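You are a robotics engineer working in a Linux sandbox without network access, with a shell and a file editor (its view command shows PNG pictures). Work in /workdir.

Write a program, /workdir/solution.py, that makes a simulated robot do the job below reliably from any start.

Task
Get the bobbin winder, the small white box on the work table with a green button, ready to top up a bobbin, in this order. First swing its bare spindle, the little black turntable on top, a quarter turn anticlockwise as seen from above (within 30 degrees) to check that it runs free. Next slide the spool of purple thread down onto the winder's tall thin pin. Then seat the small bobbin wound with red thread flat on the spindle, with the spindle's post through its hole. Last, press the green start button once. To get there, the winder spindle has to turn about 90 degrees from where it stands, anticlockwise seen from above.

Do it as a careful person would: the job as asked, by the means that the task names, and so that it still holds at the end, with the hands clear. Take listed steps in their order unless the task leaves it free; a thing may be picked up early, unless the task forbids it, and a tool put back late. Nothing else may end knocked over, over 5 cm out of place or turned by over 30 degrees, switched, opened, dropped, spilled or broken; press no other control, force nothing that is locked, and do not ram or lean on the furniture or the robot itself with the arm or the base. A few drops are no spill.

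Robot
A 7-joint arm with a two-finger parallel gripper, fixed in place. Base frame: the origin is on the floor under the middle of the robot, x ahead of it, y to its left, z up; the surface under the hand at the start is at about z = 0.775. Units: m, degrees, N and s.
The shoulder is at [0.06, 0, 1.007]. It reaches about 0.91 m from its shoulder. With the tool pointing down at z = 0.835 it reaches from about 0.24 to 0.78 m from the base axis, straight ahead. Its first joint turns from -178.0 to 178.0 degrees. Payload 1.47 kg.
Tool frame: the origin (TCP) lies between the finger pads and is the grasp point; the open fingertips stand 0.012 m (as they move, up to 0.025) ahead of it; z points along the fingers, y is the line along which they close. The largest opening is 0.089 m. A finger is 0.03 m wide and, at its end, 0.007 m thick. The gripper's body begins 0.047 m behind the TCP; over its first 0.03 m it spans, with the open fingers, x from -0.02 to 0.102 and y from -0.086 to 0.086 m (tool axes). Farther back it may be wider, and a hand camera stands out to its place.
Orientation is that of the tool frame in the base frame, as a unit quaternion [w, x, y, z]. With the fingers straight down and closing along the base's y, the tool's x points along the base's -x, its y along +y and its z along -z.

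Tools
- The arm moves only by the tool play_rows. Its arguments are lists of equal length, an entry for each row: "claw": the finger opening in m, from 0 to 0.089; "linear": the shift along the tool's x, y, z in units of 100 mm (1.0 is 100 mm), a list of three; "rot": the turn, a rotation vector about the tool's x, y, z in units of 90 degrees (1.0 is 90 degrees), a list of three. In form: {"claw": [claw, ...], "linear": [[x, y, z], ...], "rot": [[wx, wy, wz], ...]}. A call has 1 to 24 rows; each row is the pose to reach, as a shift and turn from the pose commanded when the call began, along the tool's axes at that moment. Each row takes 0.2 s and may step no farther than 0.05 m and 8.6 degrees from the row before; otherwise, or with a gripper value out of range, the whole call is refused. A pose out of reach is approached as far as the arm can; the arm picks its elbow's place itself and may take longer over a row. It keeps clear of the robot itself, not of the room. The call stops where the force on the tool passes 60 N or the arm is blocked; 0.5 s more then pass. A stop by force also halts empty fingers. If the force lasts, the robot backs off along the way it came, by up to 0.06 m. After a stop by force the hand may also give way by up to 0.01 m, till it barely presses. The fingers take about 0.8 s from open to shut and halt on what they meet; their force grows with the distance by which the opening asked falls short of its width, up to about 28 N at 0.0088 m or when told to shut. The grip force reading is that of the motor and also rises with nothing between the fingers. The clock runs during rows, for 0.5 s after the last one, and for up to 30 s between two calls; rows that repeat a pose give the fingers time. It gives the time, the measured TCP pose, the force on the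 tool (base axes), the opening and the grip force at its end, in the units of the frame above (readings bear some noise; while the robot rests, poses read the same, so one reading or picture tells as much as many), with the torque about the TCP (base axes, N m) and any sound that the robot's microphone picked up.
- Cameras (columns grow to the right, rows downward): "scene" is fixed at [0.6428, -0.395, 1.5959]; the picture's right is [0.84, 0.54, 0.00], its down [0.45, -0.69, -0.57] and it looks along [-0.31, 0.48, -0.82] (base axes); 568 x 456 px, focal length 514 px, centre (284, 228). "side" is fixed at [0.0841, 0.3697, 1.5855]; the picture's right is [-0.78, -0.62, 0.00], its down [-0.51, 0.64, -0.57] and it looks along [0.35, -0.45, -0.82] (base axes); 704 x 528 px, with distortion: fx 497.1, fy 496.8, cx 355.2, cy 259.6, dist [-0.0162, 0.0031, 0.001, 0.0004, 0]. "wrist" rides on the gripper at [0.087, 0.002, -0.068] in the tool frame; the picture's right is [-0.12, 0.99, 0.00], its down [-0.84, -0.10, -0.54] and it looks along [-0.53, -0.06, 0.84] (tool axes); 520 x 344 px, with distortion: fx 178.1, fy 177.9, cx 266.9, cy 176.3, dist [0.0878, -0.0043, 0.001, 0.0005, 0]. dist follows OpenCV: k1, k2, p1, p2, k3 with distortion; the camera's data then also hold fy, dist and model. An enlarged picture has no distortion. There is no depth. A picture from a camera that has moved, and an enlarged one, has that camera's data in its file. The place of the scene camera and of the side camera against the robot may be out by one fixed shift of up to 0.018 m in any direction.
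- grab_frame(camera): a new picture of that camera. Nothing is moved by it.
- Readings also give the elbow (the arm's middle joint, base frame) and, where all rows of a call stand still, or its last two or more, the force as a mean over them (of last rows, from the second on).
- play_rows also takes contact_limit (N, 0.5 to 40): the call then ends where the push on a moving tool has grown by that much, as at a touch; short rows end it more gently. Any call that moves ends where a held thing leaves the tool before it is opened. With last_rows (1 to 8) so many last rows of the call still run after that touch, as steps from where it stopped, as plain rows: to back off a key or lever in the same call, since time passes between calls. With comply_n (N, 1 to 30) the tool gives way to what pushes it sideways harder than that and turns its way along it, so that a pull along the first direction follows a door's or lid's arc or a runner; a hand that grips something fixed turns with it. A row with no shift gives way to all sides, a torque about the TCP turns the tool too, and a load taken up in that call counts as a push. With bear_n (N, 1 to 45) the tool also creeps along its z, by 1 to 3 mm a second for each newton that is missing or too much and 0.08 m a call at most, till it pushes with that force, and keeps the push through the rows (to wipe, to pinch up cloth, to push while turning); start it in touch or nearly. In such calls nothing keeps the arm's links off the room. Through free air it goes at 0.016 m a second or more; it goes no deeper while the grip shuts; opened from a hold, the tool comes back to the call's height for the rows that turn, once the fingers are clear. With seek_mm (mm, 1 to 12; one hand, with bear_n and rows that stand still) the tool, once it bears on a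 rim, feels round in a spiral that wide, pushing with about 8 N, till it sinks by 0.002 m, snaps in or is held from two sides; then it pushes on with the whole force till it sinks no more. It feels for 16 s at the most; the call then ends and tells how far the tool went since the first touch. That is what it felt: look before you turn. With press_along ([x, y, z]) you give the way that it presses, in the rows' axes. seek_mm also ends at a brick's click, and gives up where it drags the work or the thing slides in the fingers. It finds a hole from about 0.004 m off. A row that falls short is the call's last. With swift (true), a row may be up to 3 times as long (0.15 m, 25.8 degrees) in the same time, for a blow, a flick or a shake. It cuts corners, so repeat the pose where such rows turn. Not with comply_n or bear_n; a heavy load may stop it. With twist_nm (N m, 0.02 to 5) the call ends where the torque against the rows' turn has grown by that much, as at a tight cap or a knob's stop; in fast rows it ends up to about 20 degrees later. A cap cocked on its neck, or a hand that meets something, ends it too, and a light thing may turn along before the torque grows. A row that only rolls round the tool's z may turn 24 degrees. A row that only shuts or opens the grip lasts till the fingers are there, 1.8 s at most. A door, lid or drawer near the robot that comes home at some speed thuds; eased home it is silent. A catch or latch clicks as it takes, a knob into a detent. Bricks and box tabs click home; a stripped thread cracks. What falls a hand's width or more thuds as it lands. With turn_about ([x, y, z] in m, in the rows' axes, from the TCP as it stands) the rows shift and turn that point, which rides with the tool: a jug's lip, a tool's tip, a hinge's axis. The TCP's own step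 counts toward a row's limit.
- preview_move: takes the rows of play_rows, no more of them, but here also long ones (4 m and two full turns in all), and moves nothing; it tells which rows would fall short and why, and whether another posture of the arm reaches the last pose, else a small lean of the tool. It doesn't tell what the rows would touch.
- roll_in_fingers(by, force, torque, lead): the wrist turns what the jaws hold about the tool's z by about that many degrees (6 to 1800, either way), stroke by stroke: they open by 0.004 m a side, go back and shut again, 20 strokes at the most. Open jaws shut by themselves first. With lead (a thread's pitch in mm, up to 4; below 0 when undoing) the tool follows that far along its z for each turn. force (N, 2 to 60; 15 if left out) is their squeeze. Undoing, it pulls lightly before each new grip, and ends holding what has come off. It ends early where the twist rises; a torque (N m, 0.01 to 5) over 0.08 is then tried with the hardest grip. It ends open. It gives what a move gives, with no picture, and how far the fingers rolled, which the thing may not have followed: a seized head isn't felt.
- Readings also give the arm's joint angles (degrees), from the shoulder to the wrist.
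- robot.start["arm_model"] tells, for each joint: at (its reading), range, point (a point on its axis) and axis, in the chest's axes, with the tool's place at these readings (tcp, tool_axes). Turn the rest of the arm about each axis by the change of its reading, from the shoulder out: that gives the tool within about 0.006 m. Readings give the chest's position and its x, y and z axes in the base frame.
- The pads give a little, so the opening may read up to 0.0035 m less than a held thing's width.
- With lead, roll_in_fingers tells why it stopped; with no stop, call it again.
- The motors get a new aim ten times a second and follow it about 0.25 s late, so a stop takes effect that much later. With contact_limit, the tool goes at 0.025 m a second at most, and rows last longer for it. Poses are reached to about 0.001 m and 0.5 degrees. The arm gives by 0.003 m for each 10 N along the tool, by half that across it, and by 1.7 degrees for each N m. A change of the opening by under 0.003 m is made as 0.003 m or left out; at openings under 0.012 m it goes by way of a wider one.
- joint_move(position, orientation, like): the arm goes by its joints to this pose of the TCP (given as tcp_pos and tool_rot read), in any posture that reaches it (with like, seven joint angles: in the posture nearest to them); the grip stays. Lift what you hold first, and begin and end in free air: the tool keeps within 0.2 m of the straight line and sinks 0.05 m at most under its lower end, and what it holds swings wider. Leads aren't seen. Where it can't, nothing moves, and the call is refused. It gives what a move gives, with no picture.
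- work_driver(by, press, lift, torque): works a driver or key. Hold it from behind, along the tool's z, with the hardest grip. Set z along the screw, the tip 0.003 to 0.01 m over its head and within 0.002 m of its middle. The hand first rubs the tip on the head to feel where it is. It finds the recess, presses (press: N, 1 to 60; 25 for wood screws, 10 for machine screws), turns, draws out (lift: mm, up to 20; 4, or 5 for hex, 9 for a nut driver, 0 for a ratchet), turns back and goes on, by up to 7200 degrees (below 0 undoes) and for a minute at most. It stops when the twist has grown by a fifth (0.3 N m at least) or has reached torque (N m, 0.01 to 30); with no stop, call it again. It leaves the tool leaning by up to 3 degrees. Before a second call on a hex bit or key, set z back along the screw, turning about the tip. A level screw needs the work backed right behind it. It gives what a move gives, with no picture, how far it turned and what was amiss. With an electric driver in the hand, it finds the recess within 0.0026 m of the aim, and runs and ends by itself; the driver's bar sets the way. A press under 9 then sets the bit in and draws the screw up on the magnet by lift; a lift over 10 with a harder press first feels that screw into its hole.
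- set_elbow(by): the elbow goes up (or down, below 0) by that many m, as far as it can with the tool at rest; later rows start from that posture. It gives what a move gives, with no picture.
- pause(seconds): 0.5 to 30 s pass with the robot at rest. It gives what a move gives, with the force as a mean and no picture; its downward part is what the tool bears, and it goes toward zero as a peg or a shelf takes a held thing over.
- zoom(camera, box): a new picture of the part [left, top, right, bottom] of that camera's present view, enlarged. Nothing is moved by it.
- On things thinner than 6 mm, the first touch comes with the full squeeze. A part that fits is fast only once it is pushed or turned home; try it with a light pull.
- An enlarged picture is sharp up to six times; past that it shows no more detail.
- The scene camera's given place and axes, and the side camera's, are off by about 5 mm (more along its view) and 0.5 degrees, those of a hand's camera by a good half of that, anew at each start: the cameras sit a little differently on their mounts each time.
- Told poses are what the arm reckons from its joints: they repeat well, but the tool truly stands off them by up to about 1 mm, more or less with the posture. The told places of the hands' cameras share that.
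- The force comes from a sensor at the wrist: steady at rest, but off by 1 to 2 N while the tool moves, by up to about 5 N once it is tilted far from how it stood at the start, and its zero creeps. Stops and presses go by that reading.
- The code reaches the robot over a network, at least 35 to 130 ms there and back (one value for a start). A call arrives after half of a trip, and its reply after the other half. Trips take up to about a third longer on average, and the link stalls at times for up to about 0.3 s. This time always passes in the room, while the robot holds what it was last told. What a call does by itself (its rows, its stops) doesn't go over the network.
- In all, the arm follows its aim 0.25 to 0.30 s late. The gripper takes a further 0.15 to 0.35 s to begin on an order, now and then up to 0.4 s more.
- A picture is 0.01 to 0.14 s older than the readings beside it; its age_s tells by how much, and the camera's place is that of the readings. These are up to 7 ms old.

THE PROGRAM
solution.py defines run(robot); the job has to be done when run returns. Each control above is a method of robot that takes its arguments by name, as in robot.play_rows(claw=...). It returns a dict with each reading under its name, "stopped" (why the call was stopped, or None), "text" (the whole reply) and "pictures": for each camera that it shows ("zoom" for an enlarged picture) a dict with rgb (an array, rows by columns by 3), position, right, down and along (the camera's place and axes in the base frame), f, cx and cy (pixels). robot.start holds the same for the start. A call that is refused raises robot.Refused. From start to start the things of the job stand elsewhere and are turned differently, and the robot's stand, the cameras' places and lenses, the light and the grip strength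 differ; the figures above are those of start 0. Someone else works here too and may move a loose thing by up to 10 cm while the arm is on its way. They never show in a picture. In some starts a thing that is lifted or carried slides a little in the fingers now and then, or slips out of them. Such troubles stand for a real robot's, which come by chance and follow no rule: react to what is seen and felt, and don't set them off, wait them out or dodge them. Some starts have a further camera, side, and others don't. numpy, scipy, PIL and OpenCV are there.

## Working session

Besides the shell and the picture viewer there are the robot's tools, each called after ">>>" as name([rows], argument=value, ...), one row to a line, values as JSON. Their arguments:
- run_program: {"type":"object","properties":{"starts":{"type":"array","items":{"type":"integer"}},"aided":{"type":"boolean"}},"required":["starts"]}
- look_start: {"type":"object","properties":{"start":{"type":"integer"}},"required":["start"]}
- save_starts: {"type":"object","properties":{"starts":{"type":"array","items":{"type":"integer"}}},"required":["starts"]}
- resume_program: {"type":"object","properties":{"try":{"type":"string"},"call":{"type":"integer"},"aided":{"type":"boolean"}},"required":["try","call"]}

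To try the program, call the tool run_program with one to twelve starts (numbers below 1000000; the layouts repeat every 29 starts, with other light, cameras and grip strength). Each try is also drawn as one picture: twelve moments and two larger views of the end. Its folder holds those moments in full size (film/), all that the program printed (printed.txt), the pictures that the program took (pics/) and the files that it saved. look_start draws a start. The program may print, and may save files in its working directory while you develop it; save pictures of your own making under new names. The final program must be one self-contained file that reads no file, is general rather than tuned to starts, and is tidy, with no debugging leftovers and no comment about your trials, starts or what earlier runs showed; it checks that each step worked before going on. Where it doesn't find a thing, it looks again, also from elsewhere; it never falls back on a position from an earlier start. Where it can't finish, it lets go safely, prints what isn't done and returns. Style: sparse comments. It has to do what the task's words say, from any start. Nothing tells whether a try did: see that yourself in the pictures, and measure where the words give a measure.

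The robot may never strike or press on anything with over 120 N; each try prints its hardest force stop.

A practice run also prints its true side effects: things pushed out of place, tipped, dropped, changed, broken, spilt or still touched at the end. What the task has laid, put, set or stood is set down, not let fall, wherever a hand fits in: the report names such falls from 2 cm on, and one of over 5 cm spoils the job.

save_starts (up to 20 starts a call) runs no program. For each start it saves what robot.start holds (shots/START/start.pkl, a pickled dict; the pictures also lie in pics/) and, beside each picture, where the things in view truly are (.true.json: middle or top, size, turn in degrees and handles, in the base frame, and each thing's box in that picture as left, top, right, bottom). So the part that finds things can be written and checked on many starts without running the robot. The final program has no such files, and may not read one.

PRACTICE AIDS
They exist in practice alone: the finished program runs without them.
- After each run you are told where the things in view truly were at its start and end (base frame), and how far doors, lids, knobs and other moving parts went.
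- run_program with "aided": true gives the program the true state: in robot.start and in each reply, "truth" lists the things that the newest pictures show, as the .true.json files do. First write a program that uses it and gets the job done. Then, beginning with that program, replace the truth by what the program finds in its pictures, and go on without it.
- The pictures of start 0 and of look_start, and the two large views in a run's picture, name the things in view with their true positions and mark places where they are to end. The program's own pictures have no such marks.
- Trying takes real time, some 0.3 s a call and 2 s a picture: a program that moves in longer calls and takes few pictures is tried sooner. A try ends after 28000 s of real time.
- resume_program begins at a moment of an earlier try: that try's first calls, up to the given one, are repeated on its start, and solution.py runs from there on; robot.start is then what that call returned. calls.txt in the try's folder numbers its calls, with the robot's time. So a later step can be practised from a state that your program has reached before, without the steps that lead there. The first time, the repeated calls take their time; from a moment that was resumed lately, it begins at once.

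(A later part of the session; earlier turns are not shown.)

>>> run_program(starts=[22,23,24,25,26,27,28])

```text
start 22: the program ran to its end; ended at 483 s after 302 calls; force stops 0; side effects: none; picture: runs/032_start22/film.png
truly, at the start (base frame, m): winder spindle middle [0.502, 0.496, 0.802], turned to -0.0 degrees (shut 0.0, open 360.0); thread spool middle [0.394, 0.303, 0.782], turned 28.0 degrees; winder spool pin top [0.575, 0.435, 0.8], turned -130.0 degrees; wound bobbin middle [0.248, 0.597, 0.761], turned -169.0 degrees; winder bobbin seat top [0.502, 0.496, 0.802], turned -130.0 degrees; winder start button middle [0.52, 0.447, 0.802], slid to -0.0 (shut 0.0, open 0.003); lid middle [0.519, 0.157, 0.871], turned -85.0 degrees; bead jar middle [0.519, 0.157, 0.828], turned -85.0 degrees; bobbin winder plug middle [0.628, 0.249, 0.82], turned 140.0 degrees; thread spool middle [0.392, 0.465, 0.782], turned 89.0 degrees; bobbin winder middle [0.537, 0.467, 0.8], turned -130.0 degrees; bobbin winder cord middle [0.682, 0.365, 0.796]; snap press lever middle [0.32, 0.609, 0.984], turned to -0.0 degrees (shut 0.0, open 50.0); cream hoop middle [0.696, 0.017, 0.791], turned -38.0 degrees; bead dish middle [0.78, 0.252, 0.8], turned -164.0 degrees
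truly, at the end (base frame, m): winder spindle middle [0.502, 0.496, 0.802], turned to 91.0 degrees (shut 0.0, open 360.0); thread spool middle [0.575, 0.436, 0.827], turned 22.0 degrees; winder spool pin top [0.575, 0.435, 0.8], turned -130.0 degrees; wound bobbin middle [0.502, 0.496, 0.808], turned 103.0 degrees; winder bobbin seat top [0.502, 0.496, 0.802], turned -130.0 degrees; winder start button middle [0.52, 0.447, 0.802], slid to -0.0 (shut 0.0, open 0.003); snap press lever middle [0.32, 0.609, 0.984], turned to -0.0 degrees (shut 0.0, open 50.0); lid middle [0.519, 0.157, 0.871], turned -85.0 degrees; press ram middle [0.346, 0.613, 0.876], slid to -0.0 (shut 0.0, open 0.024); bead jar middle [0.519, 0.157, 0.828], turned -85.0 degrees
truly, parts that move: winder spindle turns from 0 (shut) to 360 (open) degrees: -0 at the start, -0 to 91.7 on the way, 91 at the end; winder start button slides from 0 (shut) to 3 (open) mm: -0 at the start, -0 to 3 on the way, -0 at the end; snap press lever turns from 0 (shut) to 50 (open) degrees: -0 at the start, -0 to -0 on the way, -0 at the end; press ram slides from 0 (shut) to 24 (open) mm: -0 at the start, -0 to -0 on the way, -0 at the end; sewing machine foot lever turns from 0 (shut) to 55 (open) degrees: 0.8 at the start, 0.8 to 0.8 on the way, 0.8 at the end; sewing machine presser foot slides from 0 (shut) to 18 (open) mm: 0.3 at the start, 0.3 to 0.3 on the way, 0.3 at the end
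The winder is ready and started.

start 23: the program ran to its end; ended at 504 s after 314 calls; force stops 0; side effects: none; picture: runs/032_start23/film.png
truly, at the start (base frame, m): winder spindle middle [0.637, -0.041, 0.793], turned to -0.0 degrees (shut 0.0, open 360.0); thread spool middle [0.458, -0.138, 0.773], turned 64.0 degrees; winder spool pin top [0.63, -0.136, 0.791], turned 176.0 degrees; wound bobbin middle [0.368, -0.073, 0.751], turned -9.0 degrees; winder bobbin seat top [0.637, -0.041, 0.793], turned 176.0 degrees; winder start button middle [0.607, -0.084, 0.793], slid to -0.0 (shut 0.0, open 0.003); snap press lever middle [0.622, 0.173, 0.975], turned to -0.0 degrees (shut 0.0, open 50.0); press ram middle [0.641, 0.154, 0.867], slid to -0.0 (shut 0.0, open 0.024); thread spool middle [0.547, 0.031, 0.773], turned 35.0 degrees; thread spool middle [0.574, 0.274, 0.773], turned -155.0 degrees; snap stud middle [0.536, 0.341, 0.751], turned 177.0 degrees
truly, at the end (base frame, m): winder spindle middle [0.637, -0.041, 0.793], turned to 91.0 degrees (shut 0.0, open 360.0); thread spool middle [0.63, -0.135, 0.818], turned 62.0 degrees; winder spool pin top [0.63, -0.136, 0.791], turned 176.0 degrees; wound bobbin middle [0.637, -0.041, 0.798], turned -21.0 degrees; winder bobbin seat top [0.637, -0.041, 0.793], turned 176.0 degrees; winder start button middle [0.607, -0.084, 0.793], slid to -0.0 (shut 0.0, open 0.003); snap press lever middle [0.622, 0.173, 0.975], turned to -0.0 degrees (shut 0.0, open 50.0); lid middle [0.345, -0.249, 0.862], turned -125.0 degrees; press ram middle [0.641, 0.154, 0.867], slid to -0.0 (shut 0.0, open 0.024); thread spool middle [0.547, 0.031, 0.773], turned 35.0 degrees; bobbin winder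 plug middle [0.509, -0.288, 0.81], turned 86.0 degrees
truly, parts that move: winder spindle turns from 0 (shut) to 360 (open) degrees: -0 at the start, -0 to 91 on the way, 91 at the end; winder start button slides from 0 (shut) to 3 (open) mm: -0 at the start, -0 to 3 on the way, -0 at the end; snap press lever turns from 0 (shut) to 50 (open) degrees: -0 at the start, -0 to -0 on the way, -0 at the end; press ram slides from 0 (shut) to 24 (open) mm: -0 at the start, -0 to -0 on the way, -0 at the end
Trying to slide the spool onto the pin: the purple spool is no longer where it was.
The winder is ready and started.

start 24: the program ran to its end; ended at 521 s after 315 calls; force stops 0; side effects: none; picture: runs/032_start24/film.png
truly, at the start (base frame, m): winder spindle middle [0.634, 0.041, 0.793], turned to -0.0 degrees (shut 0.0, open 360.0); thread spool middle [0.352, -0.02, 0.773], turned -11.0 degrees; winder spool pin top [0.644, -0.054, 0.791], turned -174.0 degrees; wound bobbin middle [0.486, 0.198, 0.751], turned -29.0 degrees; winder bobbin seat top [0.634, 0.041, 0.793], turned -174.0 degrees; winder start button middle [0.612, -0.007, 0.793], slid to -0.0 (shut 0.0, open 0.003); snap press lever middle [0.581, 0.248, 0.975], turned to -0.0 degrees (shut 0.0, open 50.0); press ram middle [0.603, 0.233, 0.867], slid to -0.0 (shut 0.0, open 0.024); thread spool middle [0.532, 0.095, 0.773], turned 45.0 degrees; lid middle [0.385, -0.235, 0.862], turned -142.0 degrees; thread spool middle [0.516, 0.34, 0.773], turned -145.0 degrees; bobbin winder middle [0.639, -0.004, 0.791], turned -174.0 degrees; bead jar middle [0.385, -0.235, 0.819], turned -142.0 degrees
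truly, at the end (base frame, m): winder spindle middle [0.634, 0.041, 0.793], turned to 93.9 degrees (shut 0.0, open 360.0); thread spool middle [0.646, -0.053, 0.818], turned -23.0 degrees; winder spool pin top [0.644, -0.054, 0.791], turned -174.0 degrees; wound bobbin middle [0.634, 0.041, 0.798], turned -45.0 degrees; winder bobbin seat top [0.634, 0.041, 0.793], turned -174.0 degrees; winder start button middle [0.612, -0.007, 0.793], slid to -0.0 (shut 0.0, open 0.003); snap press lever middle [0.581, 0.248, 0.975], turned to -0.0 degrees (shut 0.0, open 50.0); lid middle [0.385, -0.235, 0.862], turned -142.0 degrees; press ram middle [0.603, 0.233, 0.867], slid to -0.0 (shut 0.0, open 0.024); thread spool middle [0.532, 0.095, 0.773], turned 45.0 degrees; bobbin winder plug middle [0.552, -0.225, 0.81], turned 96.0 degrees
truly, parts that move: winder spindle turns from 0 (shut) to 360 (open) degrees: -0 at the start, -0 to 94 on the way, 93.9 at the end; winder start button slides from 0 (shut) to 3 (open) mm: -0 at the start, -0 to 3 on the way, -0 at the end; snap press lever turns from 0 (shut) to 50 (open) degrees: -0 at the start, -0 to -0 on the way, -0 at the end; press ram slides from 0 (shut) to 24 (open) mm: -0 at the start, -0 to -0 on the way, -0 at the end; sewing machine foot lever turns from 0 (shut) to 55 (open) degrees: 0.8 at the start, 0.8 to 0.8 on the way, 0.8 at the end; sewing machine presser foot slides from 0 (shut) to 18 (open) mm: 0.3 at the start, 0.3 to 0.3 on the way, 0.3 at the end
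Trying to slide the spool onto the pin: the purple spool is no longer where it was.
The winder is ready and started.

start 25: the program ran to its end; ended at 439 s after 281 calls; force stops 0; side effects: none; picture: runs/032_start25/film.png
truly, at the start (base frame, m): winder spindle middle [0.541, 0.455, 0.792], turned to -0.0 degrees (shut 0.0, open 360.0); thread spool middle [0.305, 0.326, 0.772], turned -139.0 degrees; winder spool pin top [0.607, 0.386, 0.79], turned -137.0 degrees; wound bobbin middle [0.268, 0.435, 0.751], turned -108.0 degrees; winder bobbin seat top [0.541, 0.455, 0.792], turned -137.0 degrees; winder start button middle [0.553, 0.404, 0.792], slid to -0.0 (shut 0.0, open 0.003); snap press lever middle [0.374, 0.589, 0.974], turned to -0.0 degrees (shut 0.0, open 50.0); thread spool middle [0.267, 0.622, 0.772], turned -108.0 degrees; press ram middle [0.4, 0.59, 0.866], slid to -0.0 (shut 0.0, open 0.024); thread spool middle [0.428, 0.437, 0.772], turned 82.0 degrees; snap stud middle [0.16, 0.693, 0.751], turned -161.0 degrees
truly, at the end (base frame, m): winder spindle middle [0.541, 0.455, 0.792], turned to 89.7 degrees (shut 0.0, open 360.0); thread spool middle [0.607, 0.386, 0.817], turned -142.0 degrees; winder spool pin top [0.606, 0.386, 0.79], turned -136.0 degrees; wound bobbin middle [0.541, 0.455, 0.798], turned -110.0 degrees; winder bobbin seat top [0.541, 0.455, 0.792], turned -136.0 degrees; winder start button middle [0.552, 0.404, 0.792], slid to -0.0 (shut 0.0, open 0.003); snap press lever middle [0.374, 0.589, 0.974], turned to -0.0 degrees (shut 0.0, open 50.0); lid middle [0.492, 0.095, 0.861], turned -168.0 degrees; bead jar middle [0.492, 0.095, 0.818], turned -168.0 degrees
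truly, parts that move: winder spindle turns from 0 (shut) to 360 (open) degrees: -0 at the start, -0 to 90.4 on the way, 89.7 at the end; winder start button slides from 0 (shut) to 3 (open) mm: -0 at the start, -0 to 3 on the way, -0 at the end; snap press lever turns from 0 (shut) to 50 (open) degrees: -0 at the start, -0 to -0 on the way, -0 at the end; press ram slides from 0 (shut) to 24 (open) mm: -0 at the start, -0 to -0 on the way, -0 at the end; sewing machine presser foot slides from 0 (shut) to 18 (open) mm: 0.3 at the start, 0.3 to 0.3 on the way, 0.3 at the end
The winder is ready and started.

start 26: the program ran to its end; ended at 457 s after 292 calls; force stops 0; side effects: none; picture: runs/032_start26/film.png
truly, at the start (base frame, m): winder spindle middle [0.508, 0.464, 0.8], turned to -0.0 degrees (shut 0.0, open 360.0); thread spool middle [0.254, 0.576, 0.78], turned 38.0 degrees; winder spool pin top [0.576, 0.398, 0.798], turned -134.0 degrees; wound bobbin middle [0.282, 0.254, 0.759], turned -115.0 degrees; winder bobbin seat top [0.508, 0.464, 0.8], turned -134.0 degrees; winder start button middle [0.521, 0.413, 0.8], slid to -0.0 (shut 0.0, open 0.003); snap press lever middle [0.334, 0.589, 0.982], turned to -0.0 degrees (shut 0.0, open 50.0); press ram middle [0.36, 0.592, 0.874], slid to -0.0 (shut 0.0, open 0.024); thread spool middle [0.395, 0.44, 0.78], turned 85.0 degrees; thread spool middle [0.226, 0.618, 0.78], turned -105.0 degrees; thread spool middle [0.253, 0.668, 0.78], turned -143.0 degrees; snap stud middle [0.116, 0.673, 0.759], turned -83.0 degrees; snap stud middle [0.081, 0.668, 0.759], turned -83.0 degrees; stud dish middle [0.096, 0.688, 0.759], turned -83.0 degrees; thread spool middle [0.302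, 0.697, 0.78], turned 50.0 degrees; snap stud middle [0.112, 0.708, 0.759], turned -83.0 degrees
truly, at the end (base frame, m): winder spindle middle [0.508, 0.463, 0.8], turned to 91.1 degrees (shut 0.0, open 360.0); thread spool middle [0.576, 0.397, 0.825], turned 80.0 degrees; winder spool pin top [0.576, 0.398, 0.798], turned -134.0 degrees; wound bobbin middle [0.508, 0.463, 0.806], turned -117.0 degrees; winder bobbin seat top [0.508, 0.463, 0.8], turned -134.0 degrees; winder start button middle [0.521, 0.413, 0.8], slid to -0.0 (shut 0.0, open 0.003); snap press lever middle [0.334, 0.589, 0.982], turned to -0.0 degrees (shut 0.0, open 50.0); lid middle [0.49, 0.045, 0.869], turned -122.0 degrees; press ram middle [0.36, 0.592, 0.874], slid to -0.0 (shut 0.0, open 0.024)
truly, parts that move: winder spindle turns from 0 (shut) to 360 (open) degrees: -0 at the start, -0 to 92.4 on the way, 91.1 at the end; winder start button slides from 0 (shut) to 3 (open) mm: -0 at the start, -0 to 3 on the way, -0 at the end; snap press lever turns from 0 (shut) to 50 (open) degrees: -0 at the start, -0 to -0 on the way, -0 at the end; press ram slides from 0 (shut) to 24 (open) mm: -0 at the start, -0 to -0 on the way, -0 at the end; accessory tray slides from 0 (shut) to 120 (open) mm: 0 at the start, 0 to 0 on the way, 0 at the end
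The winder is ready and started.

start 27: the program ran to its end; ended at 443 s after 280 calls; force stops 0; side effects: none; picture: runs/032_start27/film.png
truly, at the start (base frame, m): winder spindle middle [0.482, 0.538, 0.801], turned to -0.0 degrees (shut 0.0, open 360.0); thread spool middle [0.484, 0.363, 0.781], turned 48.0 degrees; winder spool pin top [0.557, 0.48, 0.799], turned -128.0 degrees; wound bobbin middle [0.32, 0.425, 0.76], turned -159.0 degrees; winder bobbin seat top [0.482, 0.538, 0.801], turned -128.0 degrees; winder start button middle [0.501, 0.489, 0.801], slid to -0.0 (shut 0.0, open 0.003); thread spool middle [0.373, 0.503, 0.781], turned 91.0 degrees; snap press lever middle [0.297, 0.645, 0.983], turned to -0.0 degrees (shut 0.0, open 50.0); lid middle [0.501, 0.124, 0.87], turned -174.0 degrees; press ram middle [0.323, 0.65, 0.875], slid to -0.0 (shut 0.0, open 0.024); bead jar middle [0.501, 0.124, 0.827], turned -174.0 degrees; thread spool middle [0.186, 0.662, 0.781], turned -99.0 degrees; bobbin winder middle [0.518, 0.51, 0.799], turned -128.0 degrees; bobbin winder plug middle [0.615, 0.294, 0.819], turned 142.0 degrees
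truly, at the end (base frame, m): winder spindle middle [0.482, 0.538, 0.801], turned to 89.8 degrees (shut 0.0, open 360.0); thread spool middle [0.557, 0.48, 0.826], turned 14.0 degrees; winder spool pin top [0.557, 0.48, 0.799], turned -128.0 degrees; wound bobbin middle [0.482, 0.538, 0.807], turned -155.0 degrees; winder bobbin seat top [0.482, 0.538, 0.801], turned -128.0 degrees; winder start button middle [0.501, 0.489, 0.801], slid to -0.0 (shut 0.0, open 0.003); snap press lever middle [0.297, 0.645, 0.983], turned to -0.0 degrees (shut 0.0, open 50.0); lid middle [0.501, 0.124, 0.87], turned -174.0 degrees
truly, parts that move: winder spindle turns from 0 (shut) to 360 (open) degrees: -0 at the start, -0 to 90.1 on the way, 89.8 at the end; winder start button slides from 0 (shut) to 3 (open) mm: -0 at the start, -0 to 3 on the way, -0 at the end; snap press lever turns from 0 (shut) to 50 (open) degrees: -0 at the start, -0 to -0 on the way, -0 at the end; press ram slides from 0 (shut) to 24 (open) mm: -0 at the start, -0 to -0 on the way, -0 at the end
The winder is ready and started.

start 28: the program ran to its end; ended at 468 s after 292 calls; force stops 0; side effects: none; picture: runs/032_start28/film.png
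truly, at the start (base frame, m): winder spindle middle [0.503, 0.454, 0.787], turned to -0.0 degrees (shut 0.0, open 360.0); thread spool middle [0.2, 0.45, 0.767], turned -132.0 degrees; winder spool pin top [0.574, 0.392, 0.785], turned -131.0 degrees; wound bobbin middle [0.279, 0.235, 0.746], turned -165.0 degrees; winder bobbin seat top [0.503, 0.454, 0.787], turned -131.0 degrees; winder start button middle [0.519, 0.404, 0.787], slid to -0.0 (shut 0.0, open 0.003); snap press lever middle [0.323, 0.572, 0.969], turned to -0.0 degrees (shut 0.0, open 50.0); press ram middle [0.35, 0.576, 0.861], slid to -0.0 (shut 0.0, open 0.024); thread spool middle [0.391, 0.426, 0.767], turned 87.0 degrees; lid middle [0.503, 0.115, 0.856], turned -157.0 degrees; thread spool middle [0.214, 0.595, 0.767], turned -102.0 degrees; bead jar middle [0.503, 0.115, 0.813], turned -157.0 degrees
truly, at the end (base frame, m): winder spindle middle [0.503, 0.455, 0.787], turned to 83.3 degrees (shut 0.0, open 360.0); thread spool middle [0.575, 0.393, 0.812], turned -142.0 degrees; winder spool pin top [0.574, 0.392, 0.785], turned -132.0 degrees; wound bobbin middle [0.503, 0.455, 0.793], turned -167.0 degrees; winder bobbin seat top [0.503, 0.455, 0.787], turned -132.0 degrees; winder start button middle [0.519, 0.405, 0.787], slid to -0.0 (shut 0.0, open 0.003); snap press lever middle [0.323, 0.572, 0.969], turned to -0.0 degrees (shut 0.0, open 50.0); lid middle [0.503, 0.115, 0.856], turned -157.0 degrees; press ram middle [0.35, 0.576, 0.861], slid to -0.0 (shut 0.0, open 0.024); bead jar middle [0.503, 0.115, 0.813], turned -157.0 degrees; thread spool middle [0.391, 0.426, 0.767], turned 87.0 degrees
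truly, parts that move: winder spindle turns from 0 (shut) to 360 (open) degrees: -0 at the start, -0 to 90.3 on the way, 83.3 at the end; winder start button slides from 0 (shut) to 3 (open) mm: -0 at the start, -0 to 3 on the way, -0 at the end; snap press lever turns from 0 (shut) to 50 (open) degrees: -0 at the start, -0 to -0 on the way, -0 at the end; press ram slides from 0 (shut) to 24 (open) mm: -0 at the start, -0 to -0 on the way, -0 at the end; sewing machine presser foot slides from 0 (shut) to 18 (open) mm: 0.3 at the start, 0.3 to 0.3 on the way, 0.3 at the end
The winder is ready and started.
```

>>> run_program(starts=[1004,2051,3310,4777,5902,7123,8468,12345,40417,250003])

```text
start 1004: the program ran to its end; ended at 442 s after 281 calls; force stops 0; side effects: none; picture: runs/033_start1004/film.png
truly, at the start (base frame, m): winder spindle middle [0.594, 0.363, 0.798], turned to -0.0 degrees (shut 0.0, open 360.0); thread spool middle [0.514, 0.416, 0.777], turned 97.0 degrees; winder spool pin top [0.653, 0.289, 0.795], turned -141.0 degrees; wound bobbin middle [0.324, 0.463, 0.756], turned -64.0 degrees; winder bobbin seat top [0.594, 0.363, 0.797], turned -141.0 degrees; winder start button middle [0.601, 0.311, 0.798], slid to -0.0 (shut 0.0, open 0.003); lid middle [0.527, 0.035, 0.866], turned 165.0 degrees; bead jar middle [0.527, 0.035, 0.824], turned 165.0 degrees; snap press lever middle [0.438, 0.51, 0.979], turned to -0.0 degrees (shut 0.0, open 50.0); thread spool middle [0.479, 0.355, 0.777], turned 77.0 degrees; bobbin winder plug middle [0.666, 0.095, 0.815], turned 129.0 degrees; press ram middle [0.464, 0.509, 0.872], slid to -0.0 (shut 0.0, open 0.024); bobbin winder middle [0.622, 0.328, 0.795], turned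 -141.0 degrees; bobbin winder cord middle [0.743, 0.198, 0.792]
truly, at the end (base frame, m): winder spindle middle [0.594, 0.363, 0.798], turned to 84.8 degrees (shut 0.0, open 360.0); thread spool middle [0.653, 0.289, 0.822], turned 60.0 degrees; winder spool pin top [0.653, 0.289, 0.795], turned -142.0 degrees; wound bobbin middle [0.594, 0.363, 0.803], turned -66.0 degrees; winder bobbin seat top [0.594, 0.363, 0.797], turned -142.0 degrees; winder start button middle [0.601, 0.311, 0.798], slid to -0.0 (shut 0.0, open 0.003); snap press lever middle [0.438, 0.51, 0.979], turned to -0.0 degrees (shut 0.0, open 50.0); lid middle [0.527, 0.035, 0.866], turned 165.0 degrees; press ram middle [0.464, 0.509, 0.872], slid to -0.0 (shut 0.0, open 0.024); bead jar middle [0.527, 0.035, 0.824], turned 165.0 degrees
truly, parts that move: winder spindle turns from 0 (shut) to 360 (open) degrees: -0 at the start, -0 to 91.4 on the way, 84.8 at the end; winder start button slides from 0 (shut) to 3 (open) mm: -0 at the start, -0 to 3 on the way, -0 at the end; snap press lever turns from 0 (shut) to 50 (open) degrees: -0 at the start, -0 to -0 on the way, -0 at the end; press ram slides from 0 (shut) to 24 (open) mm: -0 at the start, -0 to -0 on the way, -0 at the end; sewing machine foot lever turns from 0 (shut) to 55 (open) degrees: 0.8 at the start, 0.8 to 0.8 on the way, 0.8 at the end; sewing machine presser foot slides from 0 (shut) to 18 (open) mm: 0.3 at the start, 0.3 to 0.3 on the way, 0.3 at the end
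The winder is ready and started.

start 2051: the program ran to its end; ended at 523 s after 331 calls; force stops 0; side effects: none; picture: runs/033_start2051/film.png
truly, at the start (base frame, m): winder spindle middle [0.435, 0.506, 0.788], turned to -0.0 degrees (shut 0.0, open 360.0); thread spool middle [0.352, 0.427, 0.768], turned 163.0 degrees; winder spool pin top [0.51, 0.447, 0.786], turned -128.0 degrees; wound bobbin middle [0.015, 0.653, 0.747], turned -67.0 degrees; winder bobbin seat top [0.435, 0.506, 0.788], turned -128.0 degrees; winder start button middle [0.454, 0.457, 0.788], slid to -0.0 (shut 0.0, open 0.003); snap press lever middle [0.25, 0.614, 0.97], turned to -0.0 degrees (shut 0.0, open 50.0); thread spool middle [0.325, 0.472, 0.768], turned 90.0 degrees; press ram middle [0.276, 0.619, 0.862], slid to -0.0 (shut 0.0, open 0.024); lid middle [0.453, 0.087, 0.857], turned -84.0 degrees; bobbin winder middle [0.47, 0.478, 0.786], turned -128.0 degrees; bobbin winder plug middle [0.567, 0.262, 0.806], turned 142.0 degrees; bead jar middle [0.453, 0.087, 0.814], turned -84.0 degrees; bobbin winder cord middle [0.618, 0.38, 0.782]; thread spool middle [0.139, 0.632, 0.768], turned -99.0 degrees
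truly, at the end (base frame, m): winder spindle middle [0.435, 0.506, 0.788], turned to 83.8 degrees (shut 0.0, open 360.0); thread spool middle [0.511, 0.448, 0.813], turned 157.0 degrees; winder spool pin top [0.509, 0.447, 0.786], turned -128.0 degrees; wound bobbin middle [0.435, 0.506, 0.794], turned -7.0 degrees; winder bobbin seat top [0.435, 0.506, 0.788], turned -128.0 degrees; winder start button middle [0.454, 0.457, 0.788], slid to -0.0 (shut 0.0, open 0.003); snap press lever middle [0.25, 0.614, 0.97], turned to -0.0 degrees (shut 0.0, open 50.0); lid middle [0.453, 0.087, 0.857], turned -84.0 degrees; press ram middle [0.276, 0.619, 0.862], slid to -0.0 (shut 0.0, open 0.024); thread spool middle [0.325, 0.472, 0.768], turned 90.0 degrees
truly, parts that move: winder spindle turns from 0 (shut) to 360 (open) degrees: -0 at the start, -0 to 90.1 on the way, 83.8 at the end; winder start button slides from 0 (shut) to 3 (open) mm: -0 at the start, -0 to 3 on the way, -0 at the end; snap press lever turns from 0 (shut) to 50 (open) degrees: -0 at the start, -0 to -0 on the way, -0 at the end; press ram slides from 0 (shut) to 24 (open) mm: -0 at the start, -0 to -0 on the way, -0 at the end; sewing machine foot lever turns from 0 (shut) to 55 (open) degrees: 0.8 at the start, 0.8 to 0.8 on the way, 0.8 at the end
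The winder is ready and started.

start 3310: the program ran to its end; ended at 445 s after 279 calls; force stops 0; side effects: none; picture: runs/033_start3310/film.png
truly, at the start (base frame, m): winder spindle middle [0.638, -0.083, 0.789], turned to -0.0 degrees (shut 0.0, open 360.0); thread spool middle [0.327, 0.115, 0.768], turned -159.0 degrees; winder spool pin top [0.632, -0.178, 0.786], turned 177.0 degrees; wound bobbin middle [0.52, -0.072, 0.747], turned 64.0 degrees; winder bobbin seat top [0.638, -0.083, 0.788], turned 177.0 degrees; winder start button middle [0.608, -0.127, 0.789], slid to -0.0 (shut 0.0, open 0.003); lid middle [0.366, -0.302, 0.857], turned -133.0 degrees; bead jar middle [0.366, -0.302, 0.815], turned -133.0 degrees; thread spool middle [0.547, -0.013, 0.768], turned 35.0 degrees; bobbin winder plug middle [0.513, -0.331, 0.806], turned 87.0 degrees; snap press lever middle [0.62, 0.13, 0.97], turned to -0.0 degrees (shut 0.0, open 50.0); bobbin winder middle [0.635, -0.128, 0.786], turned 177.0 degrees; press ram middle [0.639, 0.112, 0.863], slid to -0.0 (shut 0.0, open 0.024); bobbin winder cord middle [0.639, -0.306, 0.783]; thread spool middle [0.571, 0.231, 0.768], turned -154.0 degrees; cream hoop middle [0.364, -0.484, 0.778], turned -139.0 degrees
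truly, at the end (base frame, m): winder spindle middle [0.639, -0.083, 0.789], turned to 89.8 degrees (shut 0.0, open 360.0); thread spool middle [0.633, -0.179, 0.813], turned -164.0 degrees; winder spool pin top [0.633, -0.178, 0.786], turned 176.0 degrees; wound bobbin middle [0.639, -0.083, 0.794], turned 55.0 degrees; winder bobbin seat top [0.639, -0.083, 0.788], turned 176.0 degrees; winder start button middle [0.609, -0.126, 0.789], slid to -0.0 (shut 0.0, open 0.003); snap press lever middle [0.62, 0.13, 0.97], turned to -0.0 degrees (shut 0.0, open 50.0); lid middle [0.366, -0.302, 0.857], turned -133.0 degrees; press ram middle [0.639, 0.112, 0.863], slid to -0.0 (shut 0.0, open 0.024); thread spool middle [0.547, -0.013, 0.768], turned 35.0 degrees
truly, parts that move: winder spindle turns from 0 (shut) to 360 (open) degrees: -0 at the start, -0 to 91.1 on the way, 89.8 at the end; winder start button slides from 0 (shut) to 3 (open) mm: -0 at the start, -0 to 3 on the way, -0 at the end; snap press lever turns from 0 (shut) to 50 (open) degrees: -0 at the start, -0 to -0 on the way, -0 at the end; press ram slides from 0 (shut) to 24 (open) mm: -0 at the start, -0 to -0 on the way, -0 at the end; sewing machine presser foot slides from 0 (shut) to 18 (open) mm: 0.3 at the start, 0.3 to 0.3 on the way, 0.3 at the end
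The winder is ready and started.

start 4777: the program ran to its end; ended at 534 s after 320 calls; force stops 0; side effects: none; picture: runs/033_start4777/film.png
truly, at the start (base frame, m): winder spindle middle [0.435, 0.506, 0.788], turned to -0.0 degrees (shut 0.0, open 360.0); thread spool middle [0.352, 0.427, 0.768], turned 163.0 degrees; winder spool pin top [0.51, 0.447, 0.786], turned -128.0 degrees; wound bobbin middle [0.015, 0.653, 0.747], turned -67.0 degrees; winder bobbin seat top [0.435, 0.506, 0.788], turned -128.0 degrees; winder start button middle [0.454, 0.457, 0.788], slid to -0.0 (shut 0.0, open 0.003); lid middle [0.453, 0.087, 0.857], turned -84.0 degrees; bead jar middle [0.453, 0.087, 0.814], turned -84.0 degrees; bobbin winder plug middle [0.567, 0.262, 0.806], turned 142.0 degrees; cream hoop middle [0.658, 0.056, 0.777], turned -88.0 degrees; bobbin winder cord middle [0.618, 0.38, 0.782]; quilted coaster middle [0.801, 0.11, 0.769], turned -67.0 degrees; bead dish middle [0.741, 0.323, 0.786], turned -106.0 degrees
truly, at the end (base frame, m): winder spindle middle [0.435, 0.506, 0.788], turned to 88.7 degrees (shut 0.0, open 360.0); thread spool middle [0.51, 0.447, 0.813], turned 157.0 degrees; winder spool pin top [0.51, 0.447, 0.786], turned -128.0 degrees; wound bobbin middle [0.435, 0.506, 0.794], turned -8.0 degrees; winder bobbin seat top [0.435, 0.506, 0.788], turned -128.0 degrees; winder start button middle [0.454, 0.457, 0.788], slid to -0.0 (shut 0.0, open 0.003); snap press lever middle [0.25, 0.614, 0.97], turned to -0.0 degrees (shut 0.0, open 50.0); lid middle [0.453, 0.087, 0.857], turned -84.0 degrees; press ram middle [0.276, 0.619, 0.862], slid to -0.0 (shut 0.0, open 0.024); thread spool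 middle [0.325, 0.472, 0.768], turned 90.0 degrees
truly, parts that move: winder spindle turns from 0 (shut) to 360 (open) degrees: -0 at the start, -0 to 90.4 on the way, 88.7 at the end; winder start button slides from 0 (shut) to 3 (open) mm: -0 at the start, -0 to 3 on the way, -0 at the end; snap press lever turns from 0 (shut) to 50 (open) degrees: -0 at the start, -0 to -0 on the way, -0 at the end; press ram slides from 0 (shut) to 24 (open) mm: -0 at the start, -0 to -0 on the way, -0 at the end; sewing machine presser foot slides from 0 (shut) to 18 (open) mm: 0.3 at the start, 0.3 to 0.3 on the way, 0.3 at the end
Trying to seat the bobbin: there is no room for the hand.
The winder is ready and started.

start 5902: the program ran to its end; ended at 473 s after 289 calls; force stops 0; side effects: none; picture: runs/033_start5902/film.png
truly, at the start (base frame, m): winder spindle middle [0.535, 0.382, 0.8], turned to -0.0 degrees (shut 0.0, open 360.0); thread spool middle [0.166, 0.264, 0.78], turned 8.0 degrees; winder spool pin top [0.594, 0.308, 0.798], turned -141.0 degrees; wound bobbin middle [0.442, 0.434, 0.759], turned 30.0 degrees; winder bobbin seat top [0.535, 0.382, 0.8], turned -141.0 degrees; winder start button middle [0.542, 0.33, 0.8], slid to -0.0 (shut 0.0, open 0.003); snap press lever middle [0.378, 0.528, 0.982], turned to -0.0 degrees (shut 0.0, open 50.0); press ram middle [0.405, 0.527, 0.874], slid to -0.0 (shut 0.0, open 0.024); thread spool middle [0.42, 0.373, 0.78], turned 78.0 degrees; bobbin winder middle [0.563, 0.347, 0.798], turned -141.0 degrees; thread spool middle [0.274, 0.57, 0.78], turned -112.0 degrees; thread spool middle [0.307, 0.616, 0.78], turned -150.0 degrees; bobbin winder plug middle [0.609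, 0.114, 0.818], turned 129.0 degrees; thread spool middle [0.36, 0.639, 0.78], turned 43.0 degrees; bobbin winder cord middle [0.685, 0.218, 0.794]; snap stud middle [0.195, 0.596, 0.759], turned -118.0 degrees
truly, at the end (base frame, m): winder spindle middle [0.535, 0.382, 0.8], turned to 91.5 degrees (shut 0.0, open 360.0); thread spool middle [0.594, 0.309, 0.825], turned 5.0 degrees; winder spool pin top [0.594, 0.308, 0.798], turned -141.0 degrees; wound bobbin middle [0.535, 0.382, 0.806], turned 31.0 degrees; winder bobbin seat top [0.535, 0.382, 0.8], turned -141.0 degrees; winder start button middle [0.542, 0.33, 0.8], slid to -0.0 (shut 0.0, open 0.003); snap press lever middle [0.378, 0.528, 0.982], turned to -0.0 degrees (shut 0.0, open 50.0); press ram middle [0.405, 0.527, 0.874], slid to -0.0 (shut 0.0, open 0.024); lid middle [0.471, -0.035, 0.869], turned -167.0 degrees; thread spool middle [0.42, 0.373, 0.78], turned 78.0 degrees
truly, parts that move: winder spindle turns from 0 (shut) to 360 (open) degrees: -0 at the start, -0 to 91.6 on the way, 91.5 at the end; winder start button slides from 0 (shut) to 3 (open) mm: -0 at the start, -0 to 3 on the way, -0 at the end; snap press lever turns from 0 (shut) to 50 (open) degrees: -0 at the start, -0 to -0 on the way, -0 at the end; press ram slides from 0 (shut) to 24 (open) mm: -0 at the start, -0 to -0 on the way, -0 at the end
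The winder is ready and started.

start 7123: the program ran to its end; ended at 486 s after 295 calls; force stops 0; side effects: none; picture: runs/033_start7123/film.png
truly, at the start (base frame, m): winder spindle middle [0.594, 0.363, 0.798], turned to -0.0 degrees (shut 0.0, open 360.0); thread spool middle [0.514, 0.416, 0.777], turned 97.0 degrees; winder spool pin top [0.653, 0.289, 0.795], turned -141.0 degrees; wound bobbin middle [0.324, 0.463, 0.756], turned -64.0 degrees; winder bobbin seat top [0.594, 0.363, 0.797], turned -141.0 degrees; winder start button middle [0.601, 0.311, 0.798], slid to -0.0 (shut 0.0, open 0.003); snap press lever middle [0.438, 0.51, 0.979], turned to -0.0 degrees (shut 0.0, open 50.0); press ram middle [0.464, 0.509, 0.872], slid to -0.0 (shut 0.0, open 0.024); thread spool middle [0.479, 0.355, 0.777], turned 77.0 degrees; bobbin winder middle [0.622, 0.328, 0.795], turned -141.0 degrees; thread spool middle [0.334, 0.553, 0.777], turned -112.0 degrees; thread spool middle [0.368, 0.599, 0.777], turned -150.0 degrees; lid middle [0.527, 0.035, 0.866], turned 165.0 degrees; thread spool middle [0.42, 0.621, 0.777], turned 43.0 degrees; bead jar middle [0.527, 0.035, 0.824], turned 165.0 degrees; snap stud middle [0.24, 0.581, 0.756], turned -102.0 degrees
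truly, at the end (base frame, m): winder spindle middle [0.594, 0.363, 0.798], turned to 89.8 degrees (shut 0.0, open 360.0); thread spool middle [0.653, 0.289, 0.822], turned 46.0 degrees; winder spool pin top [0.653, 0.289, 0.795], turned -141.0 degrees; wound bobbin middle [0.594, 0.363, 0.803], turned -60.0 degrees; winder bobbin seat top [0.594, 0.363, 0.797], turned -141.0 degrees; winder start button middle [0.601, 0.311, 0.798], slid to -0.0 (shut 0.0, open 0.003); snap press lever middle [0.438, 0.51, 0.979], turned to -0.0 degrees (shut 0.0, open 50.0); lid middle [0.527, 0.035, 0.866], turned 165.0 degrees; bead jar middle [0.527, 0.035, 0.824], turned 165.0 degrees; press ram middle [0.464, 0.509, 0.872], slid to -0.0 (shut 0.0, open 0.024)
truly, parts that move: winder spindle turns from 0 (shut) to 360 (open) degrees: -0 at the start, -0 to 90.5 on the way, 89.8 at the end; winder start button slides from 0 (shut) to 3 (open) mm: -0 at the start, -0 to 3 on the way, -0 at the end; snap press lever turns from 0 (shut) to 50 (open) degrees: -0 at the start, -0 to -0 on the way, -0 at the end; press ram slides from 0 (shut) to 24 (open) mm: -0 at the start, -0 to -0 on the way, -0 at the end; sewing machine presser foot slides from 0 (shut) to 18 (open) mm: 0.3 at the start, 0.3 to 0.3 on the way, 0.3 at the end
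The winder is ready and started.

start 8468: the program ran to its end; ended at 462 s after 281 calls; force stops 0; side effects: none; picture: runs/033_start8468/film.png
truly, at the start (base frame, m): winder spindle middle [0.643, -0.044, 0.795], turned to -0.0 degrees (shut 0.0, open 360.0); thread spool middle [0.323, 0.036, 0.775], turned 49.0 degrees; winder spool pin top [0.645, -0.139, 0.793], turned -179.0 degrees; wound bobbin middle [0.346, 0.232, 0.754], turned -96.0 degrees; winder bobbin seat top [0.643, -0.044, 0.795], turned -179.0 degrees; winder start button middle [0.617, -0.09, 0.796], slid to -0.0 (shut 0.0, open 0.003); snap press lever middle [0.608, 0.167, 0.977], turned to -0.0 degrees (shut 0.0, open 50.0); press ram middle [0.628, 0.151, 0.87], slid to -0.0 (shut 0.0, open 0.024); thread spool middle [0.546, 0.019, 0.775], turned 40.0 degrees; thread spool middle [0.551, 0.264, 0.775], turned -150.0 degrees; thread spool middle [0.606, 0.28, 0.775], turned 173.0 degrees; snap stud middle [0.515, 0.371, 0.755], turned 163.0 degrees; thread spool middle [0.661, 0.266, 0.775], turned 5.0 degrees; snap stud middle [0.546, 0.362, 0.755], turned 163.0 degrees; stud dish middle [0.535, 0.382, 0.755], turned 163.0 degrees; snap stud middle [0.524, 0.403, 0.755], turned 163.0 degrees
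truly, at the end (base frame, m): winder spindle middle [0.642, -0.044, 0.795], turned to 91.5 degrees (shut 0.0, open 360.0); thread spool middle [0.646, -0.139, 0.82], turned 47.0 degrees; winder spool pin top [0.645, -0.139, 0.793], turned -179.0 degrees; wound bobbin middle [0.643, -0.044, 0.801], turned -108.0 degrees; winder bobbin seat top [0.642, -0.044, 0.795], turned -179.0 degrees; winder start button middle [0.617, -0.09, 0.796], slid to -0.0 (shut 0.0, open 0.003); snap press lever middle [0.608, 0.167, 0.977], turned to -0.0 degrees (shut 0.0, open 50.0); press ram middle [0.628, 0.151, 0.87], slid to -0.0 (shut 0.0, open 0.024); lid middle [0.364, -0.312, 0.864], turned 135.0 degrees; thread spool middle [0.546, 0.019, 0.775], turned 40.0 degrees
truly, parts that move: winder spindle turns from 0 (shut) to 360 (open) degrees: -0 at the start, -0 to 91.5 on the way, 91.5 at the end; winder start button slides from 0 (shut) to 3 (open) mm: -0 at the start, -0 to 3 on the way, -0 at the end; snap press lever turns from 0 (shut) to 50 (open) degrees: -0 at the start, -0 to -0 on the way, -0 at the end; press ram slides from 0 (shut) to 24 (open) mm: -0 at the start, -0 to -0 on the way, -0 at the end
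The winder is ready and started.

start 12345: the program ran to its end; ended at 441 s after 279 calls; force stops 0; side effects: none; picture: runs/033_start12345/film.png
truly, at the start (base frame, m): winder spindle middle [0.546, 0.484, 0.794], turned to -0.0 degrees (shut 0.0, open 360.0); thread spool middle [0.488, 0.275, 0.774], turned 176.0 degrees; winder spool pin top [0.609, 0.413, 0.792], turned -138.0 degrees; wound bobbin middle [0.055, 0.542, 0.753], turned 63.0 degrees; winder bobbin seat top [0.546, 0.484, 0.794], turned -138.0 degrees; winder start button middle [0.556, 0.433, 0.795], slid to -0.0 (shut 0.0, open 0.003); snap press lever middle [0.382, 0.623, 0.976], turned to -0.0 degrees (shut 0.0, open 50.0); press ram middle [0.409, 0.623, 0.869], slid to -0.0 (shut 0.0, open 0.024); thread spool middle [0.432, 0.47, 0.774], turned 80.0 degrees
truly, at the end (base frame, m): winder spindle middle [0.545, 0.484, 0.794], turned to 88.5 degrees (shut 0.0, open 360.0); thread spool middle [0.609, 0.414, 0.819], turned 175.0 degrees; winder spool pin top [0.609, 0.413, 0.792], turned -138.0 degrees; wound bobbin middle [0.546, 0.484, 0.8], turned 47.0 degrees; winder bobbin seat top [0.545, 0.484, 0.794], turned -138.0 degrees; winder start button middle [0.555, 0.432, 0.795], slid to -0.0 (shut 0.0, open 0.003); snap press lever middle [0.382, 0.623, 0.976], turned to -0.0 degrees (shut 0.0, open 50.0); lid middle [0.52, 0.124, 0.863], turned -94.0 degrees; bead jar middle [0.52, 0.124, 0.821], turned -94.0 degrees
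truly, parts that move: winder spindle turns from 0 (shut) to 360 (open) degrees: -0 at the start, -0 to 89.6 on the way, 88.5 at the end; winder start button slides from 0 (shut) to 3 (open) mm: -0 at the start, -0 to 3 on the way, -0 at the end; snap press lever turns from 0 (shut) to 50 (open) degrees: -0 at the start, -0 to -0 on the way, -0 at the end; press ram slides from 0 (shut) to 24 (open) mm: -0 at the start, -0 to -0 on the way, -0 at the end
The winder is ready and started.

start 40417: the program ran to its end; ended at 553 s after 344 calls; force stops 0; side effects: none; picture: runs/033_start40417/film.png
truly, at the start (base frame, m): winder spindle middle [0.546, 0.484, 0.794], turned to -0.0 degrees (shut 0.0, open 360.0); thread spool middle [0.488, 0.275, 0.774], turned 176.0 degrees; winder spool pin top [0.609, 0.413, 0.792], turned -138.0 degrees; wound bobbin middle [0.055, 0.542, 0.753], turned 63.0 degrees; winder bobbin seat top [0.546, 0.484, 0.794], turned -138.0 degrees; winder start button middle [0.556, 0.433, 0.795], slid to -0.0 (shut 0.0, open 0.003); thread spool middle [0.432, 0.47, 0.774], turned 80.0 degrees; lid middle [0.52, 0.124, 0.863], turned -94.0 degrees; snap press lever middle [0.382, 0.623, 0.976], turned to -0.0 degrees (shut 0.0, open 50.0); bead jar middle [0.52, 0.124, 0.821], turned -94.0 degrees; press ram middle [0.409, 0.623, 0.869], slid to -0.0 (shut 0.0, open 0.024); bobbin winder middle [0.576, 0.451, 0.792], turned -138.0 degrees; bobbin winder plug middle [0.633, 0.221, 0.812], turned 132.0 degrees; thread spool middle [0.276, 0.66, 0.774], turned -109.0 degrees; bobbin winder cord middle [0.704, 0.328, 0.789]
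truly, at the end (base frame, m): winder spindle middle [0.546, 0.485, 0.794], turned to 89.8 degrees (shut 0.0, open 360.0); thread spool middle [0.61, 0.415, 0.819], turned -176.0 degrees; winder spool pin top [0.609, 0.414, 0.792], turned -138.0 degrees; wound bobbin middle [0.546, 0.485, 0.8], turned 60.0 degrees; winder bobbin seat top [0.546, 0.485, 0.794], turned -138.0 degrees; winder start button middle [0.556, 0.433, 0.795], slid to -0.0 (shut 0.0, open 0.003); lid middle [0.52, 0.124, 0.863], turned -94.0 degrees; snap press lever middle [0.382, 0.623, 0.976], turned to -0.0 degrees (shut 0.0, open 50.0); bead jar middle [0.52, 0.124, 0.821], turned -94.0 degrees
truly, parts that move: winder spindle turns from 0 (shut) to 360 (open) degrees: -0 at the start, -0 to 90.7 on the way, 89.8 at the end; winder start button slides from 0 (shut) to 3 (open) mm: -0 at the start, -0 to 3 on the way, -0 at the end; snap press lever turns from 0 (shut) to 50 (open) degrees: -0 at the start, -0 to -0 on the way, -0 at the end; press ram slides from 0 (shut) to 24 (open) mm: -0 at the start, -0 to -0 on the way, -0 at the end; sewing machine foot lever turns from 0 (shut) to 55 (open) degrees: 0.8 at the start, 0.8 to 0.8 on the way, 0.8 at the end
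Trying to seat the bobbin: the fingers missed the red bobbin.
The winder is ready and started.

start 250003: the program ran to its end; ended at 468 s after 285 calls; force stops 0; side effects: none; picture: runs/033_start250003/film.png
truly, at the start (base frame, m): winder spindle middle [0.637, -0.041, 0.793], turned to -0.0 degrees (shut 0.0, open 360.0); thread spool middle [0.458, -0.138, 0.773], turned 64.0 degrees; winder spool pin top [0.63, -0.136, 0.791], turned 176.0 degrees; wound bobbin middle [0.368, -0.073, 0.751], turned -9.0 degrees; winder bobbin seat top [0.637, -0.041, 0.793], turned 176.0 degrees; winder start button middle [0.607, -0.084, 0.793], slid to -0.0 (shut 0.0, open 0.003); snap press lever middle [0.622, 0.173, 0.975], turned to -0.0 degrees (shut 0.0, open 50.0); press ram middle [0.641, 0.154, 0.867], slid to -0.0 (shut 0.0, open 0.024); thread spool middle [0.574, 0.274, 0.773], turned -155.0 degrees; thread spool middle [0.547, 0.031, 0.773], turned 35.0 degrees; snap stud middle [0.536, 0.341, 0.751], turned 177.0 degrees; thread spool middle [0.63, 0.285, 0.773], turned 167.0 degrees; stud dish middle [0.553, 0.356, 0.751], turned 177.0 degrees; snap stud middle [0.538, 0.373, 0.751], turned 177.0 degrees; snap stud middle [0.57, 0.371, 0.751], turned 177.0 degrees; thread spool middle [0.684, 0.267, 0.773], turned 0.0 degrees
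truly, at the end (base frame, m): winder spindle middle [0.635, -0.041, 0.793], turned to 91.5 degrees (shut 0.0, open 360.0); thread spool middle [0.632, -0.136, 0.818], turned 55.0 degrees; winder spool pin top [0.63, -0.136, 0.791], turned 177.0 degrees; wound bobbin middle [0.635, -0.041, 0.798], turned -22.0 degrees; winder bobbin seat top [0.635, -0.041, 0.793], turned 177.0 degrees; winder start button middle [0.606, -0.084, 0.793], slid to -0.0 (shut 0.0, open 0.003); snap press lever middle [0.622, 0.173, 0.975], turned to -0.0 degrees (shut 0.0, open 50.0); lid middle [0.345, -0.249, 0.862], turned -125.0 degrees; press ram middle [0.641, 0.154, 0.867], slid to -0.0 (shut 0.0, open 0.024); bobbin winder plug middle [0.509, -0.288, 0.81], turned 86.0 degrees; thread spool middle [0.547, 0.031, 0.773], turned 35.0 degrees; bead jar middle [0.345, -0.249, 0.819], turned -125.0 degrees
truly, parts that move: winder spindle turns from 0 (shut) to 360 (open) degrees: -0 at the start, -0 to 91.7 on the way, 91.5 at the end; winder start button slides from 0 (shut) to 3 (open) mm: -0 at the start, -0 to 3 on the way, -0 at the end; snap press lever turns from 0 (shut) to 50 (open) degrees: -0 at the start, -0 to -0 on the way, -0 at the end; press ram slides from 0 (shut) to 24 (open) mm: -0 at the start, -0 to -0 on the way, -0 at the end; sewing machine presser foot slides from 0 (shut) to 18 (open) mm: 0.3 at the start, 0.3 to 0.3 on the way, 0.3 at the end; accessory tray slides from 0 (shut) to 120 (open) mm: 0 at the start, 0 to 0 on the way, 0 at the end
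The winder is ready and started.
```

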